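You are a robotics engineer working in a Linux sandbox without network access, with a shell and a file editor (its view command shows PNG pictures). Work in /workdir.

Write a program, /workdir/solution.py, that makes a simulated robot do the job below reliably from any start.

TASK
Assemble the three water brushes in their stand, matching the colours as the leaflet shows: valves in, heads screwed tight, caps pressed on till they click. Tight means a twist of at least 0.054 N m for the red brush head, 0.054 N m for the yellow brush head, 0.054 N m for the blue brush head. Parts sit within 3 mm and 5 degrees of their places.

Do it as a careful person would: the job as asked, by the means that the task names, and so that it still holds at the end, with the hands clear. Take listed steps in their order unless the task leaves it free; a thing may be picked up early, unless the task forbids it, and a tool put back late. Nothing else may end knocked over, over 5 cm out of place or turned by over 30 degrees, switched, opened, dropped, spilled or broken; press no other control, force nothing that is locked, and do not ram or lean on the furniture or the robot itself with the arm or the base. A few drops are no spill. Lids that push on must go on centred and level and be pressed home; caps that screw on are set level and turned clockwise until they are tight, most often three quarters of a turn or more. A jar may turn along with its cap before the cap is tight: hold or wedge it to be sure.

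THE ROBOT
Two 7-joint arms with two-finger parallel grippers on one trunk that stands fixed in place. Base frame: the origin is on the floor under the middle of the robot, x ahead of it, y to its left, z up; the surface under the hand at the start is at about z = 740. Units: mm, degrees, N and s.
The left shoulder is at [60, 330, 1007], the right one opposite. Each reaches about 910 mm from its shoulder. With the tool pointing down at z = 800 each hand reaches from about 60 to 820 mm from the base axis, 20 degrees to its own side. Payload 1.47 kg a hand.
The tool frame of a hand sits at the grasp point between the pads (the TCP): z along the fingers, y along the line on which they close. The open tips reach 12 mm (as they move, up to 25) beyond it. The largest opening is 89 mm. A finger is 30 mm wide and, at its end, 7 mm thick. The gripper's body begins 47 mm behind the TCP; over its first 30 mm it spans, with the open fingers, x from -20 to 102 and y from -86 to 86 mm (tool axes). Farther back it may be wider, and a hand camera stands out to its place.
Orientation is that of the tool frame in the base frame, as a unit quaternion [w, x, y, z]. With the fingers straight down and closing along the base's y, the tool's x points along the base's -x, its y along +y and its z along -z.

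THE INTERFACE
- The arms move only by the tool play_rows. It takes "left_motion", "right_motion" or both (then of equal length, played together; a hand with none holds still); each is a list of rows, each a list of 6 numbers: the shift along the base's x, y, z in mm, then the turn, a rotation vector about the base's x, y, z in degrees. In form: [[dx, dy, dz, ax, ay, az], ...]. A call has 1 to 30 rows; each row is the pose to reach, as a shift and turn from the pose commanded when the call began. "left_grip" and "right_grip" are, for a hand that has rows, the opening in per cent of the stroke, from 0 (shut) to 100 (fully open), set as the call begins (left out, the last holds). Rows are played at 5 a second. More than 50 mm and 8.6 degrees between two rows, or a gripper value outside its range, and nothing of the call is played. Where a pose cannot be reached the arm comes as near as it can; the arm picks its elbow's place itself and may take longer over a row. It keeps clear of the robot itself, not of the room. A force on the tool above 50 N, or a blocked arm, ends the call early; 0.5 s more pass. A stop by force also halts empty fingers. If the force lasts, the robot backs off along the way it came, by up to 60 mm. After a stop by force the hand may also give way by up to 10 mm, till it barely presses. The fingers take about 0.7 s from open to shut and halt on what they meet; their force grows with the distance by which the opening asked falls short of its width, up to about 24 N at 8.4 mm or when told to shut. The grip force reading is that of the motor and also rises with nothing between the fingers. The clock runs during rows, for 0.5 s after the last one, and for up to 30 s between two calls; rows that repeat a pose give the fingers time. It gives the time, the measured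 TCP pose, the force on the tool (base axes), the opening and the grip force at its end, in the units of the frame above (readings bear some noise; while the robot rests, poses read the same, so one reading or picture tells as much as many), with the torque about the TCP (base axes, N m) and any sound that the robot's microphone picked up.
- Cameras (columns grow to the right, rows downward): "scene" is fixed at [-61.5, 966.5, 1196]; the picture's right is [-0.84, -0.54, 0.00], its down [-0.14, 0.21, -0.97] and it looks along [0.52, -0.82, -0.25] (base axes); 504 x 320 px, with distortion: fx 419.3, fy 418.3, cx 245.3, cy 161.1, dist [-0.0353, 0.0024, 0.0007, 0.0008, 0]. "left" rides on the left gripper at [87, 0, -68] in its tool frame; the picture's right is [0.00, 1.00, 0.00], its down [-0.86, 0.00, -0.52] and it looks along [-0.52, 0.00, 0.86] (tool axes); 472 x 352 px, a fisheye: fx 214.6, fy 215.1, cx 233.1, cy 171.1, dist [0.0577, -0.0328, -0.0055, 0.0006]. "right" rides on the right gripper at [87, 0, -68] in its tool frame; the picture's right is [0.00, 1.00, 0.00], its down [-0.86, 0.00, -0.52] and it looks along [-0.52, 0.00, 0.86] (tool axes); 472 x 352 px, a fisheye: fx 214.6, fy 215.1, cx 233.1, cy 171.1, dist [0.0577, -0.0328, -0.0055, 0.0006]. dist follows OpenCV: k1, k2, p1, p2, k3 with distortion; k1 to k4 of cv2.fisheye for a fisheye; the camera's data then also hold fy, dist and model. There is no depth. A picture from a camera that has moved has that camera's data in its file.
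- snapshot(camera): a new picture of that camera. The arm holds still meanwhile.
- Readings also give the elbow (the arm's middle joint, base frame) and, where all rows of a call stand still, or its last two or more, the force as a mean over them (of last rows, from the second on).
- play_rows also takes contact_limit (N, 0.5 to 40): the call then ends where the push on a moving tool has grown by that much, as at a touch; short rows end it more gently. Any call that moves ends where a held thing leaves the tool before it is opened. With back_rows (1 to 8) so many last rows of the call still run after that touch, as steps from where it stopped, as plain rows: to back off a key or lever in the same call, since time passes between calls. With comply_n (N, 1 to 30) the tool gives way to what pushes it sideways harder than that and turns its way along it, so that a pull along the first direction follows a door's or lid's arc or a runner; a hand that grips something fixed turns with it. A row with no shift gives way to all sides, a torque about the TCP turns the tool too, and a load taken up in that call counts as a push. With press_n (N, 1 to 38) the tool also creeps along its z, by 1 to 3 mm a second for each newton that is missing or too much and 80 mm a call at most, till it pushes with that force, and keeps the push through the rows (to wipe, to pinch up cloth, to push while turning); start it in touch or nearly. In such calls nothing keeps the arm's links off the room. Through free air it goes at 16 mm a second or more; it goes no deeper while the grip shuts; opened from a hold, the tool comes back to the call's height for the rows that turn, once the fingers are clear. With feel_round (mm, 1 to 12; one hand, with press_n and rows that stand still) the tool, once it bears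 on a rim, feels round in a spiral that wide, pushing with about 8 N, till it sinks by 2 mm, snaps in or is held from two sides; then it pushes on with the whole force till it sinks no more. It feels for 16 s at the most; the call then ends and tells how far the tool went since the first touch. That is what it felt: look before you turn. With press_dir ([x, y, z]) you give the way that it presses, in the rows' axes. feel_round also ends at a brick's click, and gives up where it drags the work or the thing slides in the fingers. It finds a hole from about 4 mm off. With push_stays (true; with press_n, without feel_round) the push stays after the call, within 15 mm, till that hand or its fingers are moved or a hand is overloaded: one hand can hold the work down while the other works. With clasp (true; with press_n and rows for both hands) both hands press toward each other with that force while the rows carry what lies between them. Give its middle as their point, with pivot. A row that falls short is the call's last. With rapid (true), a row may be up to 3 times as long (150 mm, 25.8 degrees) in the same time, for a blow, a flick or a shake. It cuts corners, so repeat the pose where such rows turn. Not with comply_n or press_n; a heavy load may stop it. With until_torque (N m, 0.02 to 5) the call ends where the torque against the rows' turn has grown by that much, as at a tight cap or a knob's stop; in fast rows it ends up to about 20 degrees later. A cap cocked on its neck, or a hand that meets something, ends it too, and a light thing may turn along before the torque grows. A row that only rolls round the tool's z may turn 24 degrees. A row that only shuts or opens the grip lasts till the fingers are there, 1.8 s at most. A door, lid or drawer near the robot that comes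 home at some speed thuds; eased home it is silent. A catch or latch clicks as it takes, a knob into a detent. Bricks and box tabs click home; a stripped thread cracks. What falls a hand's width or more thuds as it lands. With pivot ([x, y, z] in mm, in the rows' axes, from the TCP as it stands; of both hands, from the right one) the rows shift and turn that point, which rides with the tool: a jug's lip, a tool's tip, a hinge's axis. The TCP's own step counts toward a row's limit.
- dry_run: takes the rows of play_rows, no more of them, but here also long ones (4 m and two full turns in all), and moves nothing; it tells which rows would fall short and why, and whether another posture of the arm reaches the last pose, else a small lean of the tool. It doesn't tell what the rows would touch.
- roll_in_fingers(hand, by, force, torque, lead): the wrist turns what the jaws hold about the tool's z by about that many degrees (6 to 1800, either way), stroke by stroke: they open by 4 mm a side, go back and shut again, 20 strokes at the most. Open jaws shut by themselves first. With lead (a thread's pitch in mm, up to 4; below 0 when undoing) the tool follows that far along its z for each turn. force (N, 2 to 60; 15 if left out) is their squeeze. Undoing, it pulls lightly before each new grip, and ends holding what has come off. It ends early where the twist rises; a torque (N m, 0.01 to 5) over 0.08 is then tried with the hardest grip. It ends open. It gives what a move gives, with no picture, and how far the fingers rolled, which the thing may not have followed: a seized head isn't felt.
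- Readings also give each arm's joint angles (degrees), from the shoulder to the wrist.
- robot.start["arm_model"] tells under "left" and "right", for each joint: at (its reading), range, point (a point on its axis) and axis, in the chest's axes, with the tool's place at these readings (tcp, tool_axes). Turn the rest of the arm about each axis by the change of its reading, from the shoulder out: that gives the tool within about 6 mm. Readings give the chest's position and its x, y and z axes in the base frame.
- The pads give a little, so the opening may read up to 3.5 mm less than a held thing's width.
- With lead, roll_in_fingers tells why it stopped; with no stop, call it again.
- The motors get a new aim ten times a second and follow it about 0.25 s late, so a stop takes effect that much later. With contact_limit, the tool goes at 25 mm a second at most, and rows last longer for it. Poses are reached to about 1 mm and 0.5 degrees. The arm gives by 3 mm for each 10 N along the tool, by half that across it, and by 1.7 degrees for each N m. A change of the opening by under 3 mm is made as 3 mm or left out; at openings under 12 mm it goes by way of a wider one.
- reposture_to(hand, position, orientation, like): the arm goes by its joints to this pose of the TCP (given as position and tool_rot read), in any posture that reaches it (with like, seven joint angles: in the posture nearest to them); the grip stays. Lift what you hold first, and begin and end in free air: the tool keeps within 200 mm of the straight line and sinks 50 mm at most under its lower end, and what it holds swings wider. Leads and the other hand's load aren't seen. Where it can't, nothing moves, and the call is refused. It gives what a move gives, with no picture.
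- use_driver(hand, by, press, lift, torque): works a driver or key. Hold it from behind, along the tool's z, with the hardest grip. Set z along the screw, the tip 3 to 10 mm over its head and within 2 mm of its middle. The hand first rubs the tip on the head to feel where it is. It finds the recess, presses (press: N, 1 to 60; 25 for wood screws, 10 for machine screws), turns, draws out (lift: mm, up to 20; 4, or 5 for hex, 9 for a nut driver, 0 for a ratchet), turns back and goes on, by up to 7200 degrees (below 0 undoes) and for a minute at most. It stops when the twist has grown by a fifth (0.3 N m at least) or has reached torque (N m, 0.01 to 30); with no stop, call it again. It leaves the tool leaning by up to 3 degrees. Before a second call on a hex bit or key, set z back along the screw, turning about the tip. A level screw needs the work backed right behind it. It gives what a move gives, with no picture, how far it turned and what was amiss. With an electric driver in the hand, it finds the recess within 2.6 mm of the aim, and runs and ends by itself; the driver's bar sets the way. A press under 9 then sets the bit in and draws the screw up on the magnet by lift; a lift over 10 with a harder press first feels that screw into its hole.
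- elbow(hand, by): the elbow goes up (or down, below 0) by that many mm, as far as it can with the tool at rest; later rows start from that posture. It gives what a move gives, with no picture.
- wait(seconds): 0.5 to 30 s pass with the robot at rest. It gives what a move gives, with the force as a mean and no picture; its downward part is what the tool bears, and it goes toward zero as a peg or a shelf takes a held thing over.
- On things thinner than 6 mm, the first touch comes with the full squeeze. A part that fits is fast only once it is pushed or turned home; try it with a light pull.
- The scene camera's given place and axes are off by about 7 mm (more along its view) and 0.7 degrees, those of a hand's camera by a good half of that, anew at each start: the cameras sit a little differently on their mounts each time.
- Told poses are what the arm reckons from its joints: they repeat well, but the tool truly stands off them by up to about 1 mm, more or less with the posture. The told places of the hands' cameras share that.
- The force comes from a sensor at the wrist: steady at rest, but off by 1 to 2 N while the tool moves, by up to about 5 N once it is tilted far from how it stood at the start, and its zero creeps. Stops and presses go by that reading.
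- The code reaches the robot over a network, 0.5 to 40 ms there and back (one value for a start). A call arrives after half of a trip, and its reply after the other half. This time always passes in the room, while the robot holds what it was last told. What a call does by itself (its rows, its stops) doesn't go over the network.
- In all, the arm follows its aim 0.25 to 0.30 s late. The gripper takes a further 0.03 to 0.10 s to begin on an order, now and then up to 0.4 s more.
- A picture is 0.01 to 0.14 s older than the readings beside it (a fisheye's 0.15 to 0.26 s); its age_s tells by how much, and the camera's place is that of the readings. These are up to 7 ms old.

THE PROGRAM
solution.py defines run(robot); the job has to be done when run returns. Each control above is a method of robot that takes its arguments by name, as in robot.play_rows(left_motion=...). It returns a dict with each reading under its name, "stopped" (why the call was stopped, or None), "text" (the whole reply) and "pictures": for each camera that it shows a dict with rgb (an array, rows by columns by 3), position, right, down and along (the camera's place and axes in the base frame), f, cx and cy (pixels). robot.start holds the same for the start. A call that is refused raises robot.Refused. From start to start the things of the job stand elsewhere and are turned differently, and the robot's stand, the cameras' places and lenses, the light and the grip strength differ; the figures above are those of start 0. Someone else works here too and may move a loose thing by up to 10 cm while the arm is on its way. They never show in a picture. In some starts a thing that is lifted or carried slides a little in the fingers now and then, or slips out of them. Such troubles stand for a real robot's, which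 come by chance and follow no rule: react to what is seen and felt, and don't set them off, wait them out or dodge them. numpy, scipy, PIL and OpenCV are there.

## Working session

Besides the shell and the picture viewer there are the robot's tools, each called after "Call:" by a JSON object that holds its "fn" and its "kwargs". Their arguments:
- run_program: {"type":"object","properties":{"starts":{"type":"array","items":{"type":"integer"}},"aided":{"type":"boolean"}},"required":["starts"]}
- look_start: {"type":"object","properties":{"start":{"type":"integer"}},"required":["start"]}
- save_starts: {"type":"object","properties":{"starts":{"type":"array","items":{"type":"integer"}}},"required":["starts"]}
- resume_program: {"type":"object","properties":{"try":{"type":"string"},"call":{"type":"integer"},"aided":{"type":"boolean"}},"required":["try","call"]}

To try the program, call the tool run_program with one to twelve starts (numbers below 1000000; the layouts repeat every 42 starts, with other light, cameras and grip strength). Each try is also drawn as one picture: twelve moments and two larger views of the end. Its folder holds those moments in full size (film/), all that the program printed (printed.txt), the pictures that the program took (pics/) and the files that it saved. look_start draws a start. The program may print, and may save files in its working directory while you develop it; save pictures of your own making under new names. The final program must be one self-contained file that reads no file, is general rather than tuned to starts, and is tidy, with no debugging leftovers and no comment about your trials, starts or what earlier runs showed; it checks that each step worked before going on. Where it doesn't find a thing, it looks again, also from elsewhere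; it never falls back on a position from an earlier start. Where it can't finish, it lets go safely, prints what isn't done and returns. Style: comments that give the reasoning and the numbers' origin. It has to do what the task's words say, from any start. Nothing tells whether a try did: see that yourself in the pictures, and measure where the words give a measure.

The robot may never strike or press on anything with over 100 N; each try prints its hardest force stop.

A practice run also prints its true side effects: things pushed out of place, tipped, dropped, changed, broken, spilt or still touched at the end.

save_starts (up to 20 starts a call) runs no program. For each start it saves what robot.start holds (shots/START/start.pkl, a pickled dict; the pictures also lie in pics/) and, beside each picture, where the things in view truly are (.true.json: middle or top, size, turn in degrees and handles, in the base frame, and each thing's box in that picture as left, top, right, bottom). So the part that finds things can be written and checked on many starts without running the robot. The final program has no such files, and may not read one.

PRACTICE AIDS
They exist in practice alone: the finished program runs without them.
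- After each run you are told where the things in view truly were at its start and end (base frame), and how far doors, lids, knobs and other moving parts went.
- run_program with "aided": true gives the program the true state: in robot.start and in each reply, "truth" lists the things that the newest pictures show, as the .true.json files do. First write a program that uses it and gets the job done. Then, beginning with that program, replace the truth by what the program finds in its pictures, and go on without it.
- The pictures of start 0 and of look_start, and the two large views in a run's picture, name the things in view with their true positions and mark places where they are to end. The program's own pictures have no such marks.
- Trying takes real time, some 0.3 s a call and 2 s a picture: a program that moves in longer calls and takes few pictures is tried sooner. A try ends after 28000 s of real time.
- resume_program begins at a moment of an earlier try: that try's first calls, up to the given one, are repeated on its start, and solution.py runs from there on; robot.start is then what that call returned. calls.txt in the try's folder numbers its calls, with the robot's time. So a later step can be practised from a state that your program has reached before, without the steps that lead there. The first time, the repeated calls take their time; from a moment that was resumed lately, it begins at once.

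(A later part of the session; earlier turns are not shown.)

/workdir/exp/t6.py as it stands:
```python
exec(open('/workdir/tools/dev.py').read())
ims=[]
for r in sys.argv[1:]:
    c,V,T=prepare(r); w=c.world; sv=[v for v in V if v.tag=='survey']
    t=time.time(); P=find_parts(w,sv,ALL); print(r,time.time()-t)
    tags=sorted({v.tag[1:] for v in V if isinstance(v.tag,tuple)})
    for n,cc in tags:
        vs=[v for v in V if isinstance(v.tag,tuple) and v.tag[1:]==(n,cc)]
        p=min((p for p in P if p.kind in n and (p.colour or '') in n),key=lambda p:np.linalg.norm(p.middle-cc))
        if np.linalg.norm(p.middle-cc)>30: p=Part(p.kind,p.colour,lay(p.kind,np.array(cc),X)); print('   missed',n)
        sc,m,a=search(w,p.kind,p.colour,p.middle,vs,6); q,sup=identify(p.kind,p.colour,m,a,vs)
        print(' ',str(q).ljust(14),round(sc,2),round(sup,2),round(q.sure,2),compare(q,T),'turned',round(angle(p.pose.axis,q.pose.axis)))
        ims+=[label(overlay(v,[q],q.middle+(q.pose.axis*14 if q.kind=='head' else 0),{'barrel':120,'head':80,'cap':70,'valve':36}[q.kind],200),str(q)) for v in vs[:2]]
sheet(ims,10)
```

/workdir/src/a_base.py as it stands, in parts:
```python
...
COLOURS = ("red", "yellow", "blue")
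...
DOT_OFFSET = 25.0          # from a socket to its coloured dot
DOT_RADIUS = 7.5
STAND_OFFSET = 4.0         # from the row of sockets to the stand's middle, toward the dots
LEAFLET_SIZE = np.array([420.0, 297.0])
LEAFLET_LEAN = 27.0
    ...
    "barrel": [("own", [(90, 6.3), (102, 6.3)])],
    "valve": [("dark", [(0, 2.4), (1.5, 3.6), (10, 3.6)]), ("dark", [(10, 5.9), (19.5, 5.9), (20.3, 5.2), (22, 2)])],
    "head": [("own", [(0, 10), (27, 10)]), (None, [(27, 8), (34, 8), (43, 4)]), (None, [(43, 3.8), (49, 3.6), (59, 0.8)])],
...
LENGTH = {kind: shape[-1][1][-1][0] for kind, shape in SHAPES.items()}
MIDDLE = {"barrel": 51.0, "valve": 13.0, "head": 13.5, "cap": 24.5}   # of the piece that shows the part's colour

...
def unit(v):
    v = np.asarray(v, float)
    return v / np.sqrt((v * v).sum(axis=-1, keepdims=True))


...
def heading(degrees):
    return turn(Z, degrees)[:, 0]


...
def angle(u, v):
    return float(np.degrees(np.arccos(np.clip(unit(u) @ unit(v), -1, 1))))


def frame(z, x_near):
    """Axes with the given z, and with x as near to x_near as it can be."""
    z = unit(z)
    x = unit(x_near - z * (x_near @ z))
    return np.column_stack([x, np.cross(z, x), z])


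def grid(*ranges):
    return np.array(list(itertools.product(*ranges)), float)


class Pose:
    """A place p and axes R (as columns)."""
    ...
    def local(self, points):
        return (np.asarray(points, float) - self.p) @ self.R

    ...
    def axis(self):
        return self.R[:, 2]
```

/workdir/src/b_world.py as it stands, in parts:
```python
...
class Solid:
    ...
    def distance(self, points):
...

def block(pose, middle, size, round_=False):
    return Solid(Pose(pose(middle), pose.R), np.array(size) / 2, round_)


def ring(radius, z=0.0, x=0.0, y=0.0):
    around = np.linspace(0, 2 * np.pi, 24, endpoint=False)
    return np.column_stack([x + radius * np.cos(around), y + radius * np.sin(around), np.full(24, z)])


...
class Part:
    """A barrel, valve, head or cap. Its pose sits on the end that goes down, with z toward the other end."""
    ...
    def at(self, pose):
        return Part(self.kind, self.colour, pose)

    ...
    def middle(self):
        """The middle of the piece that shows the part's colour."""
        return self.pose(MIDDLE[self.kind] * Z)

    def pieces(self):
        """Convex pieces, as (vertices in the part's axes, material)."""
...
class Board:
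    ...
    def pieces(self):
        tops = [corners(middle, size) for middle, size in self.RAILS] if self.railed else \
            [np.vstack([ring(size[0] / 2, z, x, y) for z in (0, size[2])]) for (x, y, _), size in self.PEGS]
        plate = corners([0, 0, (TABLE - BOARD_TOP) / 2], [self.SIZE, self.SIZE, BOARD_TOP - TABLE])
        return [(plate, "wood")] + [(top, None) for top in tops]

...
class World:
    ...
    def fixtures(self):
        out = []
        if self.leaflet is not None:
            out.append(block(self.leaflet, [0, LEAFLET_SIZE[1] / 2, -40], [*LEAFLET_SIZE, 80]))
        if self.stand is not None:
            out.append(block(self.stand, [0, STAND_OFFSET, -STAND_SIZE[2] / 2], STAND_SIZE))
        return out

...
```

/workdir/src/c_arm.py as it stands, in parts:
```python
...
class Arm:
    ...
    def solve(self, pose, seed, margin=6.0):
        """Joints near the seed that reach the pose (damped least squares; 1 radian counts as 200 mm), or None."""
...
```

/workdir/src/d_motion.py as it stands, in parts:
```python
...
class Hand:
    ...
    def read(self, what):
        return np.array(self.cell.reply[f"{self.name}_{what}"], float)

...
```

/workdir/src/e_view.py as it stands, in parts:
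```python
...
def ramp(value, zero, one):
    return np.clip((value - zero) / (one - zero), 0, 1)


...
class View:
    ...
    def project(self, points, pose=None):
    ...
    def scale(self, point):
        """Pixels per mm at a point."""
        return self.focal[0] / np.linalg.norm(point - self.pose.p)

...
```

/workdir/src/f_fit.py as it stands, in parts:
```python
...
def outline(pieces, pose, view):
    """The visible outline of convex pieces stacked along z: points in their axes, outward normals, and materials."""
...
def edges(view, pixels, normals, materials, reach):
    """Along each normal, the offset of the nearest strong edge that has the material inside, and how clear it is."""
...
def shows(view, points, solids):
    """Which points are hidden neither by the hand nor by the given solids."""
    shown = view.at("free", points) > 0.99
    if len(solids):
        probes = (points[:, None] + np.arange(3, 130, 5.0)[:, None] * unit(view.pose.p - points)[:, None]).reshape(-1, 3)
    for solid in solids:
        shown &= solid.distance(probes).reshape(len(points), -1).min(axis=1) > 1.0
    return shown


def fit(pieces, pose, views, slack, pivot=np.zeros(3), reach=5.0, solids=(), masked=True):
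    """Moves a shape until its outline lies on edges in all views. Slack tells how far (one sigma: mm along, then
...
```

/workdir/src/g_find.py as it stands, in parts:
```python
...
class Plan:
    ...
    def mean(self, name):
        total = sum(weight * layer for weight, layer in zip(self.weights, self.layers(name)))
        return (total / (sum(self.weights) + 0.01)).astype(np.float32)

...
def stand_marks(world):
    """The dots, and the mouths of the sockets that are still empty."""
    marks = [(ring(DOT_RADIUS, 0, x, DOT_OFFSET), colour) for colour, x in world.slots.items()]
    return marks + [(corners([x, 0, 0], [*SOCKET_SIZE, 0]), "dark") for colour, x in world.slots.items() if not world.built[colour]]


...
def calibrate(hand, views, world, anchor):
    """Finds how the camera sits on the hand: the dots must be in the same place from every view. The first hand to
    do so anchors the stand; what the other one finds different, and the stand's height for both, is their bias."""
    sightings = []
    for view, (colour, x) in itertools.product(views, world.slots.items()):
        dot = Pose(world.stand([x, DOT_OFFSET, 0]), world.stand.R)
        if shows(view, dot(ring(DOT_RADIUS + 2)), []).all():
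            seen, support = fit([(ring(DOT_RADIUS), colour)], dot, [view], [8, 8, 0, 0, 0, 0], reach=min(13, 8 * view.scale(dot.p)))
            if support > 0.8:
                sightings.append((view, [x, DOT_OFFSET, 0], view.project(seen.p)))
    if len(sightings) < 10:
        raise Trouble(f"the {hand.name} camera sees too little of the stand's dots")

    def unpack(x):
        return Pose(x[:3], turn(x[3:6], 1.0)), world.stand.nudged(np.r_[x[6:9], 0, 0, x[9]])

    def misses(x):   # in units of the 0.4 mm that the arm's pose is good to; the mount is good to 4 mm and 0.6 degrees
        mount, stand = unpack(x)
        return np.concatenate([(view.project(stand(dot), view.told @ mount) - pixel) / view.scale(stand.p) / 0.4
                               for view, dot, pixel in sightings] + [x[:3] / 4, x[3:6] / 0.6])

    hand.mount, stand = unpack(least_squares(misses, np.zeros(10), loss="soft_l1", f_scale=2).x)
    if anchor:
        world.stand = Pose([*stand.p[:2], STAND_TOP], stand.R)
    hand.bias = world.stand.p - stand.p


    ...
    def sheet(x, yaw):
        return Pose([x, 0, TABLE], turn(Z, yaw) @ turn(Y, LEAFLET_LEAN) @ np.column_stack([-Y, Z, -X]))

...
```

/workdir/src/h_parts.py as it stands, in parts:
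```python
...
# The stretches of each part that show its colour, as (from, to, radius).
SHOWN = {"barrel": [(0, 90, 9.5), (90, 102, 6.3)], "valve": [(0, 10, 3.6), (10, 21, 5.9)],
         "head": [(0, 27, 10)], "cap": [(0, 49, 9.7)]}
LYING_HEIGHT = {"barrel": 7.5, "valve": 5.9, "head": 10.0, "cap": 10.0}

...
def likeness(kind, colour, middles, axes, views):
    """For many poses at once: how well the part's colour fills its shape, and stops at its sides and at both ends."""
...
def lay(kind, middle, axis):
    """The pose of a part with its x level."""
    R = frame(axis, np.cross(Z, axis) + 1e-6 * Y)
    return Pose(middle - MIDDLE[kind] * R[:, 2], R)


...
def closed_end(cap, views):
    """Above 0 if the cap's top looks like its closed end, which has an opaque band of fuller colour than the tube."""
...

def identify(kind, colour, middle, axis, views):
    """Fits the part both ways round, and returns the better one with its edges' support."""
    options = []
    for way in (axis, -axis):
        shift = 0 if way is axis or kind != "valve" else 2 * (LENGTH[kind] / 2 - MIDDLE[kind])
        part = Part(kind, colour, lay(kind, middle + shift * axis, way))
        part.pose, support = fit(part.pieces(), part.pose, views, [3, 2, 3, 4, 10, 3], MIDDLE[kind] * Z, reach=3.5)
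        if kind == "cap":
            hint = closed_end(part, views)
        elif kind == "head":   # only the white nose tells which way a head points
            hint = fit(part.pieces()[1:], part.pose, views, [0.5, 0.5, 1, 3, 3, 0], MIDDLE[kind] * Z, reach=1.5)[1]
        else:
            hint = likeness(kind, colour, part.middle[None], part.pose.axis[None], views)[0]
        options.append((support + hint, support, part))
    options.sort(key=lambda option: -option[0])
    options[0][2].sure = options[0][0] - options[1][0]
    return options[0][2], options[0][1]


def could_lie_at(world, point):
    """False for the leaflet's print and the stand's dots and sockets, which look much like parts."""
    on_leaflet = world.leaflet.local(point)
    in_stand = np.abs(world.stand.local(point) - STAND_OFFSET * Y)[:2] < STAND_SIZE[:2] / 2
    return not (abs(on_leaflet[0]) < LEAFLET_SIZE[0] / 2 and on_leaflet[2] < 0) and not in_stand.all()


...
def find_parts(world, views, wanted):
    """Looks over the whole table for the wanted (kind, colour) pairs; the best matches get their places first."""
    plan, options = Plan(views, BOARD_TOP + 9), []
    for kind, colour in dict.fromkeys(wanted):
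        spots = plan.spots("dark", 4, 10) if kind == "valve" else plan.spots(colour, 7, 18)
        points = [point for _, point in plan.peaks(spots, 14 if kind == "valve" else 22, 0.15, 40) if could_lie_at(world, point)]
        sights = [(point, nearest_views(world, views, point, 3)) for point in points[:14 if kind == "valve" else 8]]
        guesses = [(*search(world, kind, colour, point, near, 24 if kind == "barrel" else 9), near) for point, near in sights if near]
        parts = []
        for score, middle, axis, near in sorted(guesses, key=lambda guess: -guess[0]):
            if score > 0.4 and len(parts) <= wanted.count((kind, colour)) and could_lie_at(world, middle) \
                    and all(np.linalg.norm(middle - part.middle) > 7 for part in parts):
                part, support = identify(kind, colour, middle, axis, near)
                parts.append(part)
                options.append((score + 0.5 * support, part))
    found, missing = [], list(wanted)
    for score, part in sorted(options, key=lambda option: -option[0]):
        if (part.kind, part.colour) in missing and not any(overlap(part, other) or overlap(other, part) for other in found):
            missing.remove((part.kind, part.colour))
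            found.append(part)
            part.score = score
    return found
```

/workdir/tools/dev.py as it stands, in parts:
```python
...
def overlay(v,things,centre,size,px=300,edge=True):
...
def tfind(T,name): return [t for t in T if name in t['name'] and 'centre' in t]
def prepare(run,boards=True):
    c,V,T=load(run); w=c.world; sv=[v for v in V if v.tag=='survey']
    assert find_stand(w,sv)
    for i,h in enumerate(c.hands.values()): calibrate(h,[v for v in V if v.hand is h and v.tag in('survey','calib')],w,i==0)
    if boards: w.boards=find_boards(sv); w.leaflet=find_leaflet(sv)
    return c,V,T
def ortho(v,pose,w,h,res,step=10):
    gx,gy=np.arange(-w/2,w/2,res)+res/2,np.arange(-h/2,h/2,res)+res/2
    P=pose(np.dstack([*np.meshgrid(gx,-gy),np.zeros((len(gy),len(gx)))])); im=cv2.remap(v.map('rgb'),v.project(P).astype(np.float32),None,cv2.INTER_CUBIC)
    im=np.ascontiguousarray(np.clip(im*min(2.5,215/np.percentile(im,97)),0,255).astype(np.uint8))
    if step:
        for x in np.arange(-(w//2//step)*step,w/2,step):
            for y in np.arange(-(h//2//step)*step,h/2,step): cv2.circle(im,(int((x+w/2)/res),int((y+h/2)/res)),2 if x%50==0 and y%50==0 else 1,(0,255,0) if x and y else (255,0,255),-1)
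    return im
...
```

View /workdir/v/a.png

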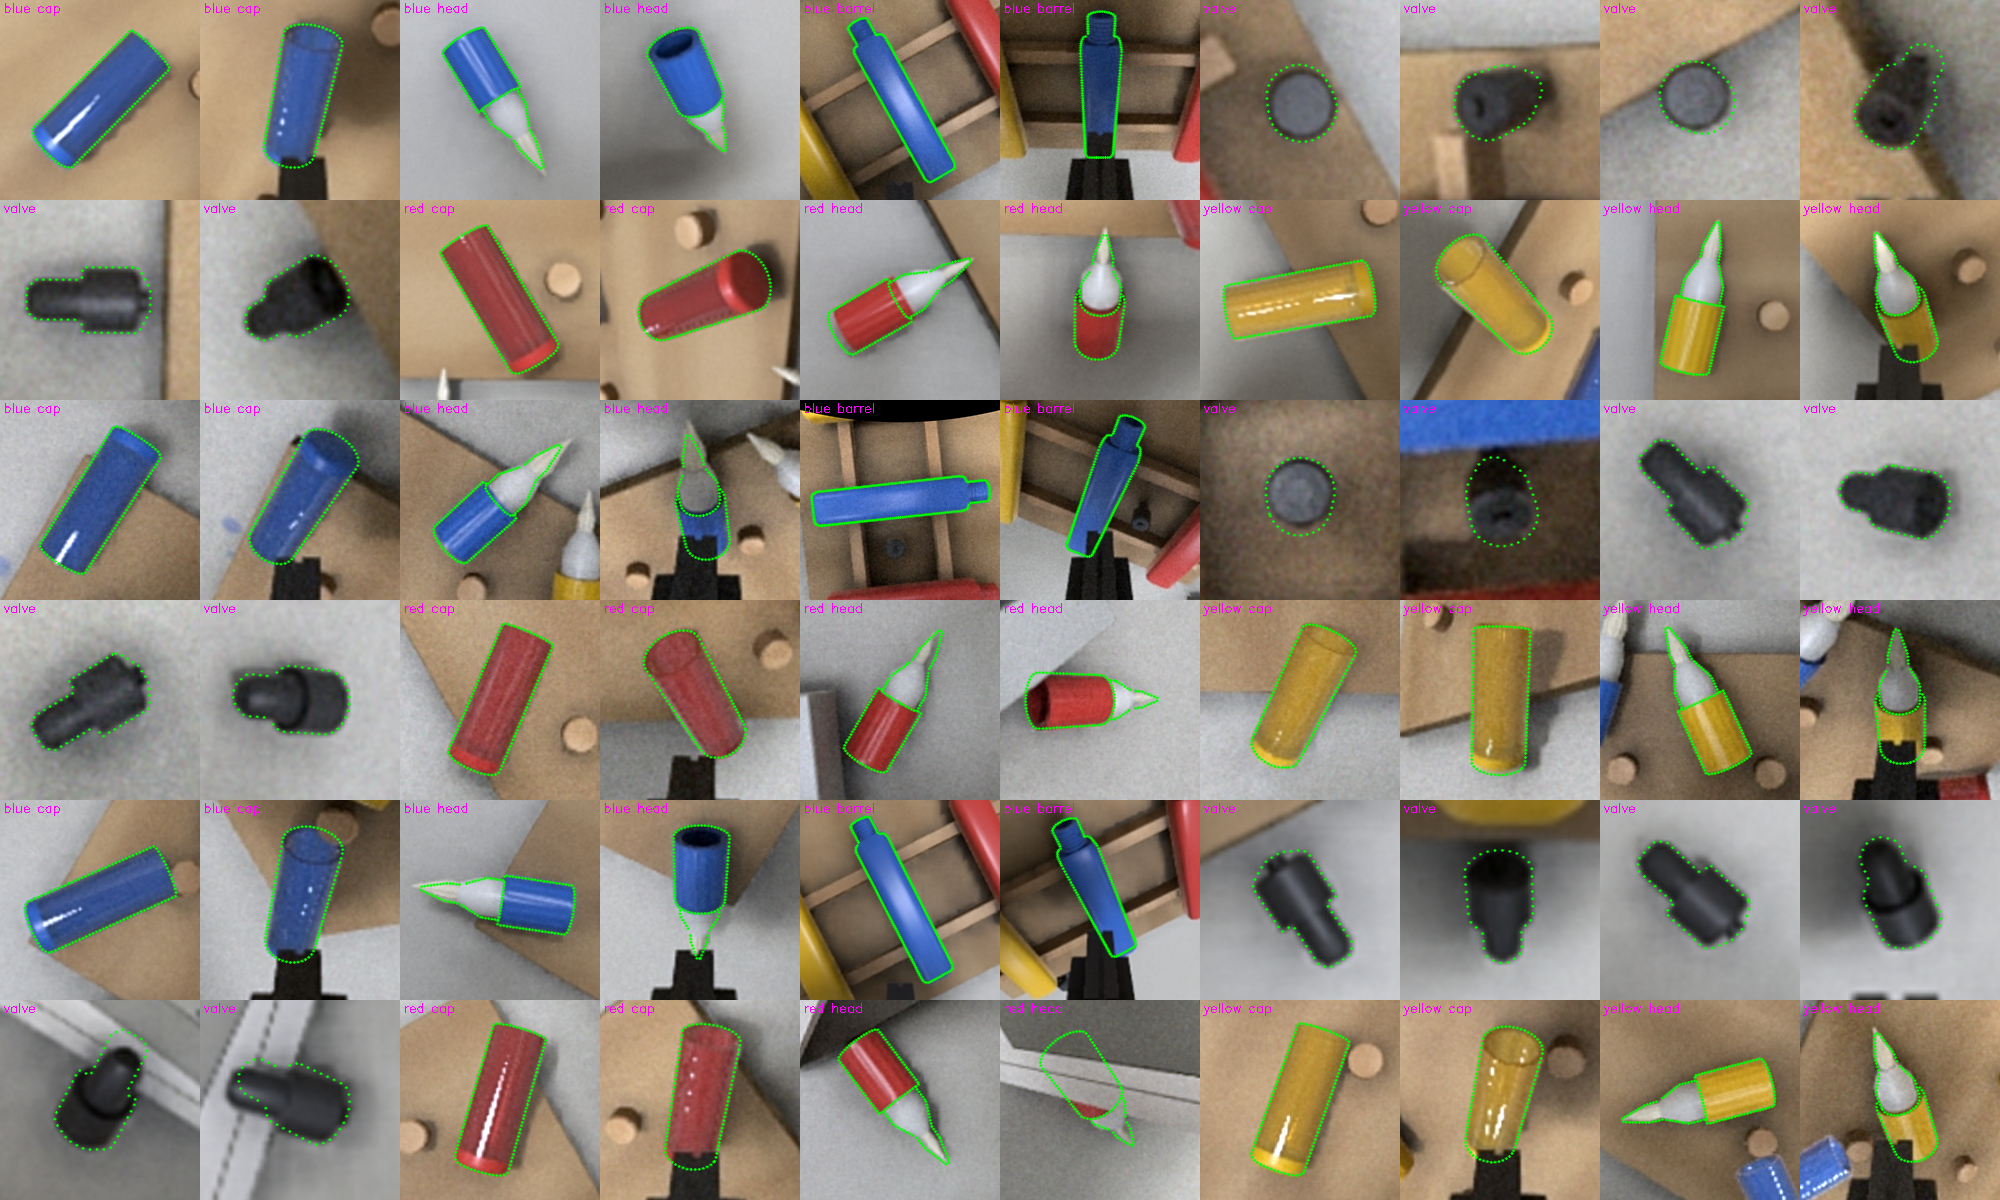

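```bash
cd /workdir && python3 - <<'E'
s=open('/workdir/src/h_parts.py').read()
a=s.index('def identify('); b=s.index('def could_lie_at')
s=s[:a]+'''def trace(part, views, solids=()):
    """The part moved onto its edges, and their support. A second pass frees it from where it began."""
    pose, reach = part.pose, max(3.0, 4 * views[0].scale(part.middle))
    for slack, radius in (([3, 2, 3, 5, 10, 3], reach), ([2, 2, 2, 4, 5, 3], 2.5)):
        pose, support = fit(part.pieces(), pose, views, slack, MIDDLE[part.kind] * Z, radius, solids)
    return part.at(pose), support


def identify(kind, colour, middle, axis, views, solids=()):
    """Fits the part both ways round, and returns the better one with its edges' support."""
    options, ways = [], [axis, -axis]
    if kind == "valve":   # so stubby that its colour says little about its slant
        level = unit(axis * [1, 1, 0] + 1e-6 * X)
        ways = [Z] + [level * sign * np.cos(slant) + Z * np.sin(slant) for sign in (1, -1) for slant in (-0.7, 0, 0.7)]
        ways = [way for way in ways if abs(way @ axis) > 0.6]
    for way in ways:
        shift = (way - axis) * (MIDDLE[kind] - SHOWN[kind][-1][1] / 2)
        part, support = trace(Part(kind, colour, lay(kind, middle + shift, way)), views, solids)
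        if kind == "cap":
            hint = closed_end(part, views)
        elif kind == "head":   # only the white nose tells which way a head points
            hint = fit(part.pieces()[1:], part.pose, views, [0.5, 0.5, 1, 3, 3, 0], MIDDLE[kind] * Z, 2, solids)[1]
        else:
            hint = 0.5 * likeness(kind, colour, part.middle[None], part.pose.axis[None], views)[0]
        slanted = abs(part.pose.axis[2]) * np.linalg.norm(part.pose.axis[:2])
        options.append((support + hint - 0.15 * slanted, support, part))
    options.sort(key=lambda option: -option[0])
    options[0][2].sure = options[0][0] - options[1][0]
    return options[0][2], options[0][1]


'''+s[b:]
s=s.replace("part, support = identify(kind, colour, middle, axis, near)","part, support = identify(kind, colour, middle, axis, near, world.fixtures())")
open('/workdir/src/h_parts.py','w').write(s)
s=open('/workdir/src/g_find.py').read()
s=s.replace("ring(DOT_RADIUS, 0, x, DOT_OFFSET)","ring(DOT_RADIUS, DOT_HEIGHT, x, DOT_OFFSET)").replace("[x, DOT_OFFSET, 0]","[x, DOT_OFFSET, DOT_HEIGHT]")
open('/workdir/src/g_find.py','w').write(s)
s=open('/workdir/src/a_base.py').read()
s=s.replace("DOT_RADIUS = 7.5\n","DOT_RADIUS = 7.5\nDOT_HEIGHT = 0.5           # the dots are stickers that stand a little proud\n")
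open('/workdir/src/a_base.py','w').write(s)
s=open('/workdir/src/f_fit.py').read()
s=s.replace('''    if len(solids):
        probes = (points[:, None] + np.arange(3, 130, 5.0)[:, None] * unit(view.pose.p - points)[:, None]).reshape(-1, 3)
    for solid in solids:
        shown &= solid.distance(probes).reshape(len(points), -1).min(axis=1) > 1.0
''','''    for solid in solids:
        shown &= ~solid.blocks(points, view.pose.p)
''')
open('/workdir/src/f_fit.py','w').write(s)
s=open('/workdir/src/b_world.py').read()
s=s.replace('''

def block(''','''
    def blocks(self, points, eye):
        """Which points the solid, taken as a box, hides from the eye. Points on its near faces are not hidden."""
        start = self.pose.local(eye)
        way = self.pose.local(points) - start + 1e-9
        a, b = (-self.half - start) / way, (self.half - start) / way
        enter, leave = np.minimum(a, b).max(axis=1), np.maximum(a, b).min(axis=1)
        return (enter < leave) & (enter < 0.99) & (leave > 0)


def block(''')
open('/workdir/src/b_world.py','w').write(s)
s=open('/workdir/exp/t6.py').read()
s=s.replace("identify(p.kind,p.colour,m,a,vs)","identify(p.kind,p.colour,m,a,vs,w.fixtures()); out.append((r,q,vs))").replace("ims=[]","ims=[]; out=[]")
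s+='''
ims=[]
for kind,n,w_,h_,res in(('valve',(2,4,5,6,7),30,20,1/13),('head',(2,3,5,8,0),78,30,1/5),('cap',(1,4,7,0,6),60,30,1/6.5),('barrel',(0,1,2),120,30,1/3.25)):
    L=[o for o in out if o[1].kind==kind]
    for i in n:
        r,q,vs=L[i]; o={'valve':10,'head':30,'cap':20,'barrel':50}[kind]; R=frame(vs[0].pose.p-q.middle,q.pose.axis); R=frame(np.cross(q.pose.axis,R[:,1]),q.pose.axis)
        ims.append(ortho(vs[0],Pose(q.pose(o*Z),R),w_,h_,res,{'valve':2,'head':5,'cap':5,'barrel':10}[kind]))
sheet(ims,5,'/workdir/v/b.png')
'''
open('/workdir/exp/t6.py','w').write(s)
E
python3 exp/t6.py 015_start{3,4,18}
```

```text
015_start3 12.523914337158203
  blue cap       0.99 0.75 4.86 err [ 0.11  0.26 -0.47] tilt 92/90 dyaw -0.1 turned 1
  blue head      1.0 0.88 0.72 err [ 0.71 -0.57  0.53] tilt 86/90 dyaw 0.4 turned 2
  blue barrel    0.97 0.89 0.25 err [-0.72  0.55 -1.32] tilt 87/90 dyaw -0.2 turned 3
  valve          0.91 0.84 0.51 err [ 0.62  0.53 -1.27] tilt 8/0 dyaw 0.0 turned 6
  valve          0.64 0.65 0.24 err [ 0.09 -0.56 -0.67] tilt 6/0 dyaw 0.0 turned 6
  valve          0.85 0.74 0.1 err [ 0.07  0.03 -0.87] tilt 89/90 dyaw 0.4 turned 1
  red cap        0.99 0.94 4.21 err [-0.36  0.55 -0.2 ] tilt 91/90 dyaw -0.2 turned 1
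  red head       0.97 0.72 0.66 err [ 0.03 -0.16 -0.74] tilt 90/90 dyaw -6.0 turned 8
  yellow cap     0.96 0.64 4.74 err [0.57 0.41 0.9 ] tilt 90/89 dyaw -4.6 turned 2
  yellow head    0.98 0.92 1.19 err [0.35 0.25 0.05] tilt 90/90 dyaw -0.1 turned 1
015_start4 12.293436527252197
  blue cap       1.0 0.74 4.39 err [-0.46  0.07 -0.63] tilt 90/91 dyaw -2.1 turned 1
  blue head      0.98 0.72 0.71 err [-0.46  0.68 -0.45] tilt 90/90 dyaw -0.2 turned 2
  blue barrel    0.99 0.9 0.25 err [-0.69 -0.28  0.66] tilt 89/90 dyaw -0.0 turned 1
  valve          0.86 0.67 0.1 err [ 0.48 -0.56 -1.51] tilt 6/0 dyaw 0.0 turned 5
  valve          0.97 0.9 0.21 err [-0.5   0.38 -0.  ] tilt 89/90 dyaw 0.3 turned 0
  valve          0.89 0.9 0.25 err [-0.59 -0.08 -0.44] tilt 91/90 dyaw -0.6 turned 2
  red cap        0.99 0.8 3.42 err [0.21 0.31 0.02] tilt 91/90 dyaw 0.8 turned 0
  red head       1.0 0.73 0.11 err [-31.45  -0.69   1.59] tilt 86/90 dyaw -0.6 turned 177
  yellow cap     0.91 0.67 2.66 err [-0.12  0.67 -1.5 ] tilt 116/115 dyaw -83.5 turned 2
  yellow head    0.98 0.87 0.83 err [-0.25  0.88 -0.7 ] tilt 92/90 dyaw 0.5 turned 6
015_start18 11.981992721557617
  blue cap       0.99 0.69 4.93 err [ 0.1 -0.8 -0.4] tilt 91/90 dyaw 1.7 turned 0
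  blue head      1.0 0.79 0.32 err [ 0.51 -0.71 -0.09] tilt 88/90 dyaw 10.7 turned 1
  blue barrel    0.97 0.84 0.24 err [-0.56 -0.36 -1.48] tilt 87/90 dyaw -0.1 turned 2
   missed flow valve
  valve          0.76 0.74 0.25 err [-0.14 -0.28 -0.35] tilt 90/90 dyaw 0.2 turned 4
  valve          0.87 0.85 0.13 err [ 0.1  -0.67 -1.5 ] tilt 92/90 dyaw -0.8 turned 3
  valve          0.78 0.88 0.19 err [ 0.72  0.11 -0.45] tilt 137/135 dyaw -35.0 turned 6
  red cap        0.98 0.87 4.12 err [ 0.02 -0.44 -0.25] tilt 91/90 dyaw 0.4 turned 1
  red head       0.51 0.7 0.15 err [ 0.08 -0.34  0.  ] tilt 90/90 dyaw -0.5 turned 176
  yellow cap     0.91 0.87 3.98 err [ 0.42 -0.31 -0.25] tilt 91/90 dyaw -0.1 turned 1
  yellow head    0.98 0.93 1.11 err [ 0.54 -1.21 -0.78] tilt 90/90 dyaw -7.6 turned 1
```

View /workdir/v/b.png

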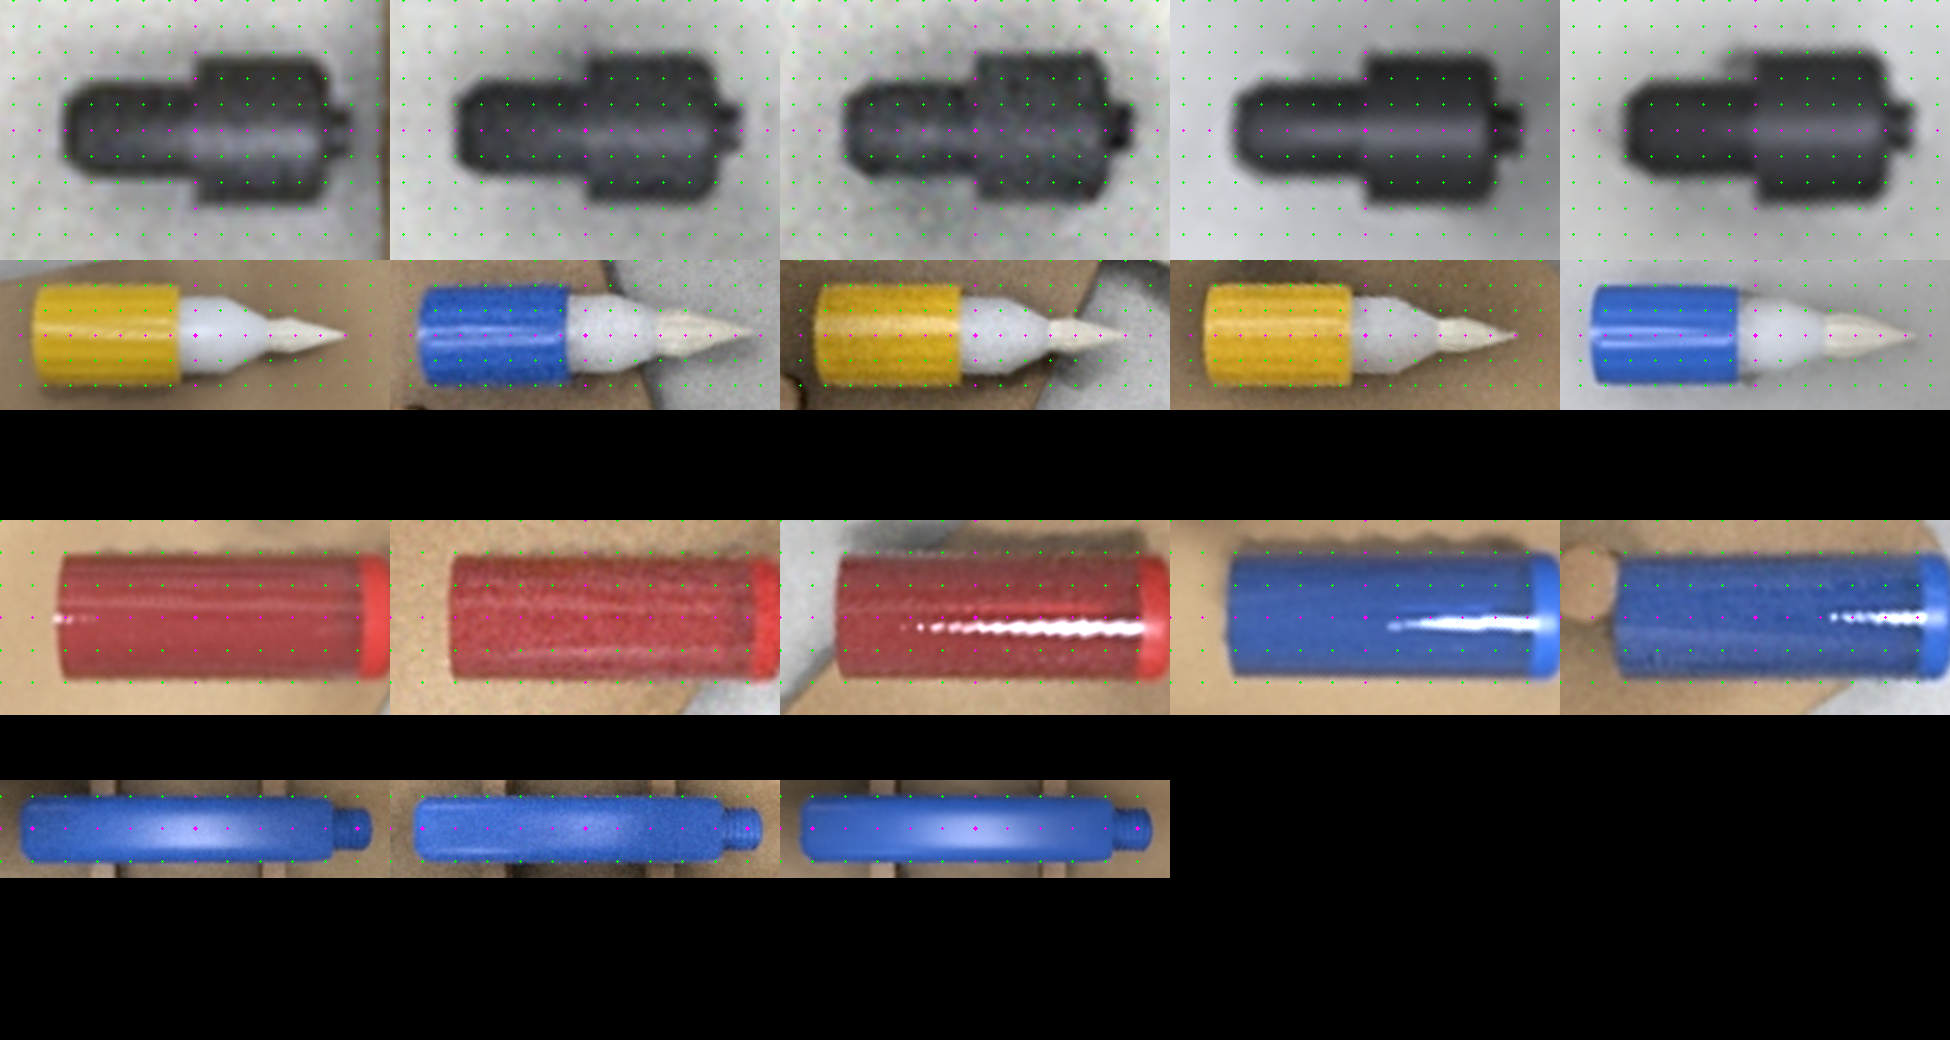

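```bash
cd /workdir && python3 - <<'E'
s=open('/workdir/src/a_base.py').read()
a=s.index('    "valve": [("dark"'); b=s.index('}\nLENGTH')
s=s[:a]+'''    "valve": [("dark", [(0, 2.3), (1.8, 3.6), (10, 3.6)]), ("dark", [(10, 5.7), (19.3, 5.7), (20, 5)]), ("dark", [(20, 1.7), (22, 1.7)])],
    "head": [("own", [(0, 10), (26.5, 10)]), (None, [(26.5, 7.7), (36, 7.7), (44, 3.4)]), (None, [(44, 3.2), (48, 3.6), (60, 0.5)])],
    "cap": [("own", [(0, 9.5), (47.5, 9.6), (49, 8.6)])],
'''+s[b:]
s=s.replace('"head": 13.5','"head": 13.25')
open('/workdir/src/a_base.py','w').write(s)
s=open('/workdir/src/h_parts.py').read()
s=s.replace('(10, 21, 5.9)','(10, 21, 5.7)').replace('"valve": 5.9','"valve": 5.7').replace('(0, 49, 9.7)','(0, 49, 9.5)').replace('"cap": 10.0}','"cap": 9.6}')
s=s.replace('''def trace(''','''def nose_end(head, views, solids):
    """Above 0 if the head's top looks like its nose: the end that faces a camera is white there, or else a dark bore."""
    votes = 0.0
    for view in views:
        toward = unit(view.pose.p - head.middle)
        facing, end_on = frame(head.pose.axis, toward), toward @ head.pose.axis
        face = head.middle + np.sign(end_on) * MIDDLE["head"] * head.pose.axis + np.outer([-3, 0, 3], facing[:, 1])
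        wall = np.array([head.middle + 10 * facing @ heading(around) for around in (-45, -20, 20, 45)])
        if shows(view, np.vstack([face, wall]), solids).all():
            whiter = np.log((np.median(view.at("rgb", face).min(axis=1)) + 5) / (np.median(view.at("rgb", wall).min(axis=1)) + 5))
            pixels = 10 * abs(end_on) * view.scale(head.middle)   # half the face's width, as it is seen
            votes += np.sign(end_on) * np.clip(whiter - 0.25, -0.4, 0.4) * ramp(pixels, 2, 8)
    return votes


def trace(''')
a=s.index('    """The part moved onto'); b=s.index('def identify(')
s=s[:a]+'''    """The part moved onto its edges, and their support. One that nearly lies flat or stands straight does so exactly."""
    kind, pivot = part.kind, MIDDLE[part.kind] * Z
    pose, _ = fit(part.pieces(), part.pose, views, [3, 2, 3, 7, 10, 3], pivot, max(3.0, 4 * views[0].scale(part.middle)), solids)
    slant, nearly = angle(pose.axis, Z), 14 if kind == "valve" else 5
    slack = [2, 2, 2, 5, 5, 3]
    if abs(slant - 90) < nearly:
        pose, slack = lay(kind, pose(pivot), pose.axis * [1, 1, 0]), [2, 2, 2, 0, 5, 0]
    elif abs(slant - 90) > 90 - nearly:
        pose, slack = lay(kind, pose(pivot), Z * np.sign(pose.axis[2])), [2, 2, 2, 0, 0, 0]
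    pose, support = fit(part.pieces(), pose, views, slack, pivot, 2.5, solids)
    return part.at(pose), support


'''+s[b:]
s=s.replace('''        elif kind == "head":   # only the white nose tells which way a head points
            hint = fit(''','''        elif kind == "head":
            hint = nose_end(part, views, solids) + fit(''')
open('/workdir/src/h_parts.py','w').write(s)
s=open('/workdir/exp/t6.py').read()
s=s[:s.index("\nims=[]\nfor kind")]+'''
sheet([overlay(v,[q],q.pose(z*Z),45,330) for r,q,vs in out if q.kind=='barrel' for v in vs for z in (10,92)],6,'/workdir/v/b.png')
'''
open('/workdir/exp/t6.py','w').write(s)
E
python3 exp/t6.py 015_start{3,4,18}
```

```text
015_start3 12.740708112716675
  blue cap       0.99 0.79 5.0 err [ 0.06  0.16 -0.08] tilt 90/90 dyaw 0.1 turned 0
  blue head      1.0 0.84 1.4 err [ 0.72 -0.45  0.19] tilt 90/90 dyaw 0.7 turned 1
  blue barrel    0.97 0.84 0.18 err [-0.92  0.38 -1.53] tilt 90/90 dyaw -0.1 turned 0
  valve          0.92 0.64 0.12 err [ 0.42  0.23 -1.26] tilt 0/0 dyaw 0.0 turned 0
  valve          0.61 0.6 0.18 err [ 0.16 -0.27 -0.04] tilt 0/0 dyaw 0.0 turned 0
  valve          0.83 0.81 0.01 err [ 0.09  0.01 -0.7 ] tilt 90/90 dyaw 0.4 turned 1
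  red cap        0.99 0.93 4.27 err [-0.28  0.4  -0.07] tilt 90/90 dyaw -0.2 turned 1
  red head       0.97 0.76 1.6 err [ 0.42 -0.05 -0.68] tilt 90/90 dyaw -7.6 turned 1
  yellow cap     0.96 0.66 4.76 err [0.53 0.32 1.07] tilt 90/89 dyaw -4.5 turned 1
  yellow head    0.97 0.95 1.27 err [0.36 0.3  0.15] tilt 90/90 dyaw -0.2 turned 0
015_start4 12.952717065811157
  blue cap       1.0 0.82 4.33 err [-0.4   0.17 -0.56] tilt 90/91 dyaw -1.9 turned 1
  blue head      0.98 0.67 0.85 err [-0.33  0.92 -0.52] tilt 90/90 dyaw 0.7 turned 1
  blue barrel    0.98 0.87 0.24 err [-0.64 -0.39  0.87] tilt 90/90 dyaw 0.0 turned 0
  valve          0.86 0.57 0.09 err [ 1.23 -3.88  3.74] tilt 46/0 dyaw 0.0 turned 46
  valve          0.97 0.98 0.27 err [-0.5   0.34  0.08] tilt 90/90 dyaw 0.4 turned 0
  valve          0.89 0.96 0.23 err [-0.57 -0.08 -0.14] tilt 90/90 dyaw -0.0 turned 0
  red cap        0.98 0.81 3.47 err [ 0.29  0.15 -0.07] tilt 90/90 dyaw 0.8 turned 0
  red head       1.0 0.65 0.85 err [-0.08 -0.04  0.17] tilt 90/90 dyaw -1.1 turned 177
  yellow cap     0.91 0.68 2.34 err [-0.16  0.8  -1.37] tilt 116/115 dyaw -83.6 turned 0
  yellow head    0.98 0.89 0.85 err [0.2  0.99 0.88] tilt 90/90 dyaw 0.4 turned 0
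015_start18 12.436150550842285
  blue cap       0.99 0.7 4.96 err [-0.01 -0.76 -0.26] tilt 90/90 dyaw 1.9 turned 0
  blue head      1.0 0.81 1.32 err [ 0.41 -0.5  -0.24] tilt 90/90 dyaw 9.9 turned 0
  blue barrel    0.97 0.84 0.19 err [-0.84 -0.31 -2.05] tilt 90/90 dyaw -0.3 turned 0
   missed flow valve
  valve          0.75 0.76 0.26 err [-0.12 -0.29 -0.07] tilt 90/90 dyaw 0.1 turned 4
  valve          0.87 0.89 0.2 err [ 0.05 -0.65 -1.22] tilt 90/90 dyaw -1.0 turned 1
  valve          0.77 0.87 0.16 err [ 0.57  0.12 -0.1 ] tilt 135/135 dyaw -35.1 turned 4
  red cap        0.98 0.89 4.08 err [-0.1  -0.43 -0.19] tilt 90/90 dyaw 0.3 turned 0
  red head       0.51 0.7 0.17 err [ 0.26 -0.49  0.52] tilt 90/90 dyaw 0.0 turned 179
  yellow cap     0.91 0.88 4.04 err [ 0.29 -0.25 -0.19] tilt 90/90 dyaw 0.0 turned 0
  yellow head    0.98 0.91 1.17 err [ 0.52 -1.21 -0.77] tilt 90/90 dyaw -7.6 turned 0
```

View /workdir/v/b.png

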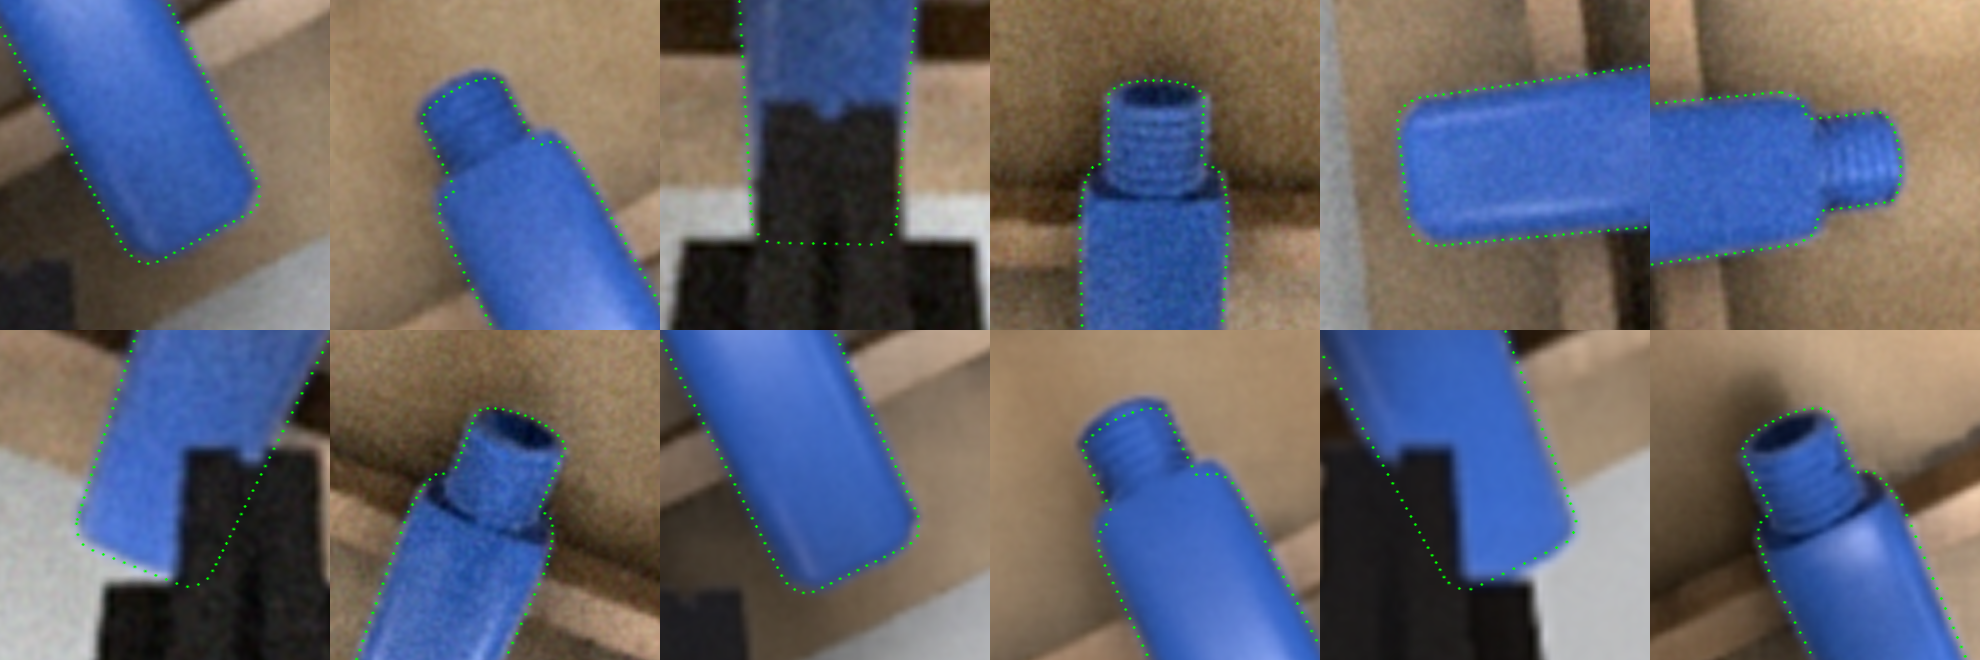

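```bash
cd /workdir && cat > exp/t7.py <<'E'
exec(open('/workdir/tools/dev.py').read())
from scipy.optimize import minimize
data=[]
for r in ('015_start3','015_start4','015_start18'):
    c,V,T=prepare(r,False)
    for col in COLOURS:
        t=tfind(T,col+' water')[-1]; m=np.array([*t['centre'][:2],768.5]); a=heading(t['yaw']+90); a*=np.sign(a[0])
        vs=[v for v in V if v.cam=='left' and v.scale(m)>1.1 and v.at('free',m)>.99]
        data.append((col,lay('barrel',m,a),vs))
print([len(d[2]) for d in data])
def pieces(p,col):
    W,H,rc,re,rn,L,Ln=p
    body=[ring(rc-re+r,L/2+end*(L/2-re+out),sx*(W/2-rc),sy*(H/2-rc)) for sx,sy,end in grid(*[(-1,1)]*3) for r,out in((re,0),(.707*re,.707*re),(0.01,re))]
    return [(np.vstack([ring(rn,L),ring(rn,Ln)]),col),(np.vstack(body),col)]
p=np.array([20,15,5,2.5,6.5,90,102.])
for it in range(4):
    Js=[];rs=[]
    for k,(col,pose,vs) in enumerate(data):
        pose,sup=fit(pieces(p,col),pose,vs,[2,.4,2,0,3,0],51*Z,3); data[k]=(col,pose,vs)
        for v in vs:
            pts,n,mat=outline(pieces(p,col),pose,v); keep=shows(v,pose(pts),[]); pts,n,mat=pts[keep],n[keep],mat[keep]
            if not len(pts): continue
            px=v.project(pose(pts)); off,cl=edges(v,px,n,mat,2.); w_=np.sqrt(cl)/(1+(off/.8)**2); J=[]
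            for i in range(7):
                q=p.copy(); q[i]+=.5; p2,n2,_=outline(pieces(q,col),pose,v); x2=v.project(pose(p2)); j=np.linalg.norm(px[:,None]-x2,axis=2).argmin(1)
                J.append(((x2[j]-px)*unit(n+n2[j])).sum(1)/.5)
            Js.append(np.array(J).T*w_[:,None]); rs.append(off*w_)
    J=np.vstack(Js); r=np.concatenate(rs); P=np.diag([3,100,1,1,1,1,100.])
    p+=np.linalg.solve(J.T@J+P,J.T@r); print(p,np.sqrt((r**2).mean()))
E
python3 exp/t7.py
```

```text
[5, 4, 4, 4, 3, 4, 2, 4, 4]
[ 19.97  14.99   4.75   2.8    6.52  90.32 101.91] 0.2675949761779772
[ 19.93  14.98   4.58   3.02   6.54  90.58 101.85] 0.2596655449635936
[ 19.91  14.98   4.46   3.2    6.56  90.81 101.8 ] 0.2552921258309145
[ 19.89  14.98   4.39   3.35   6.57  90.96 101.77] 0.25362502686722477
```

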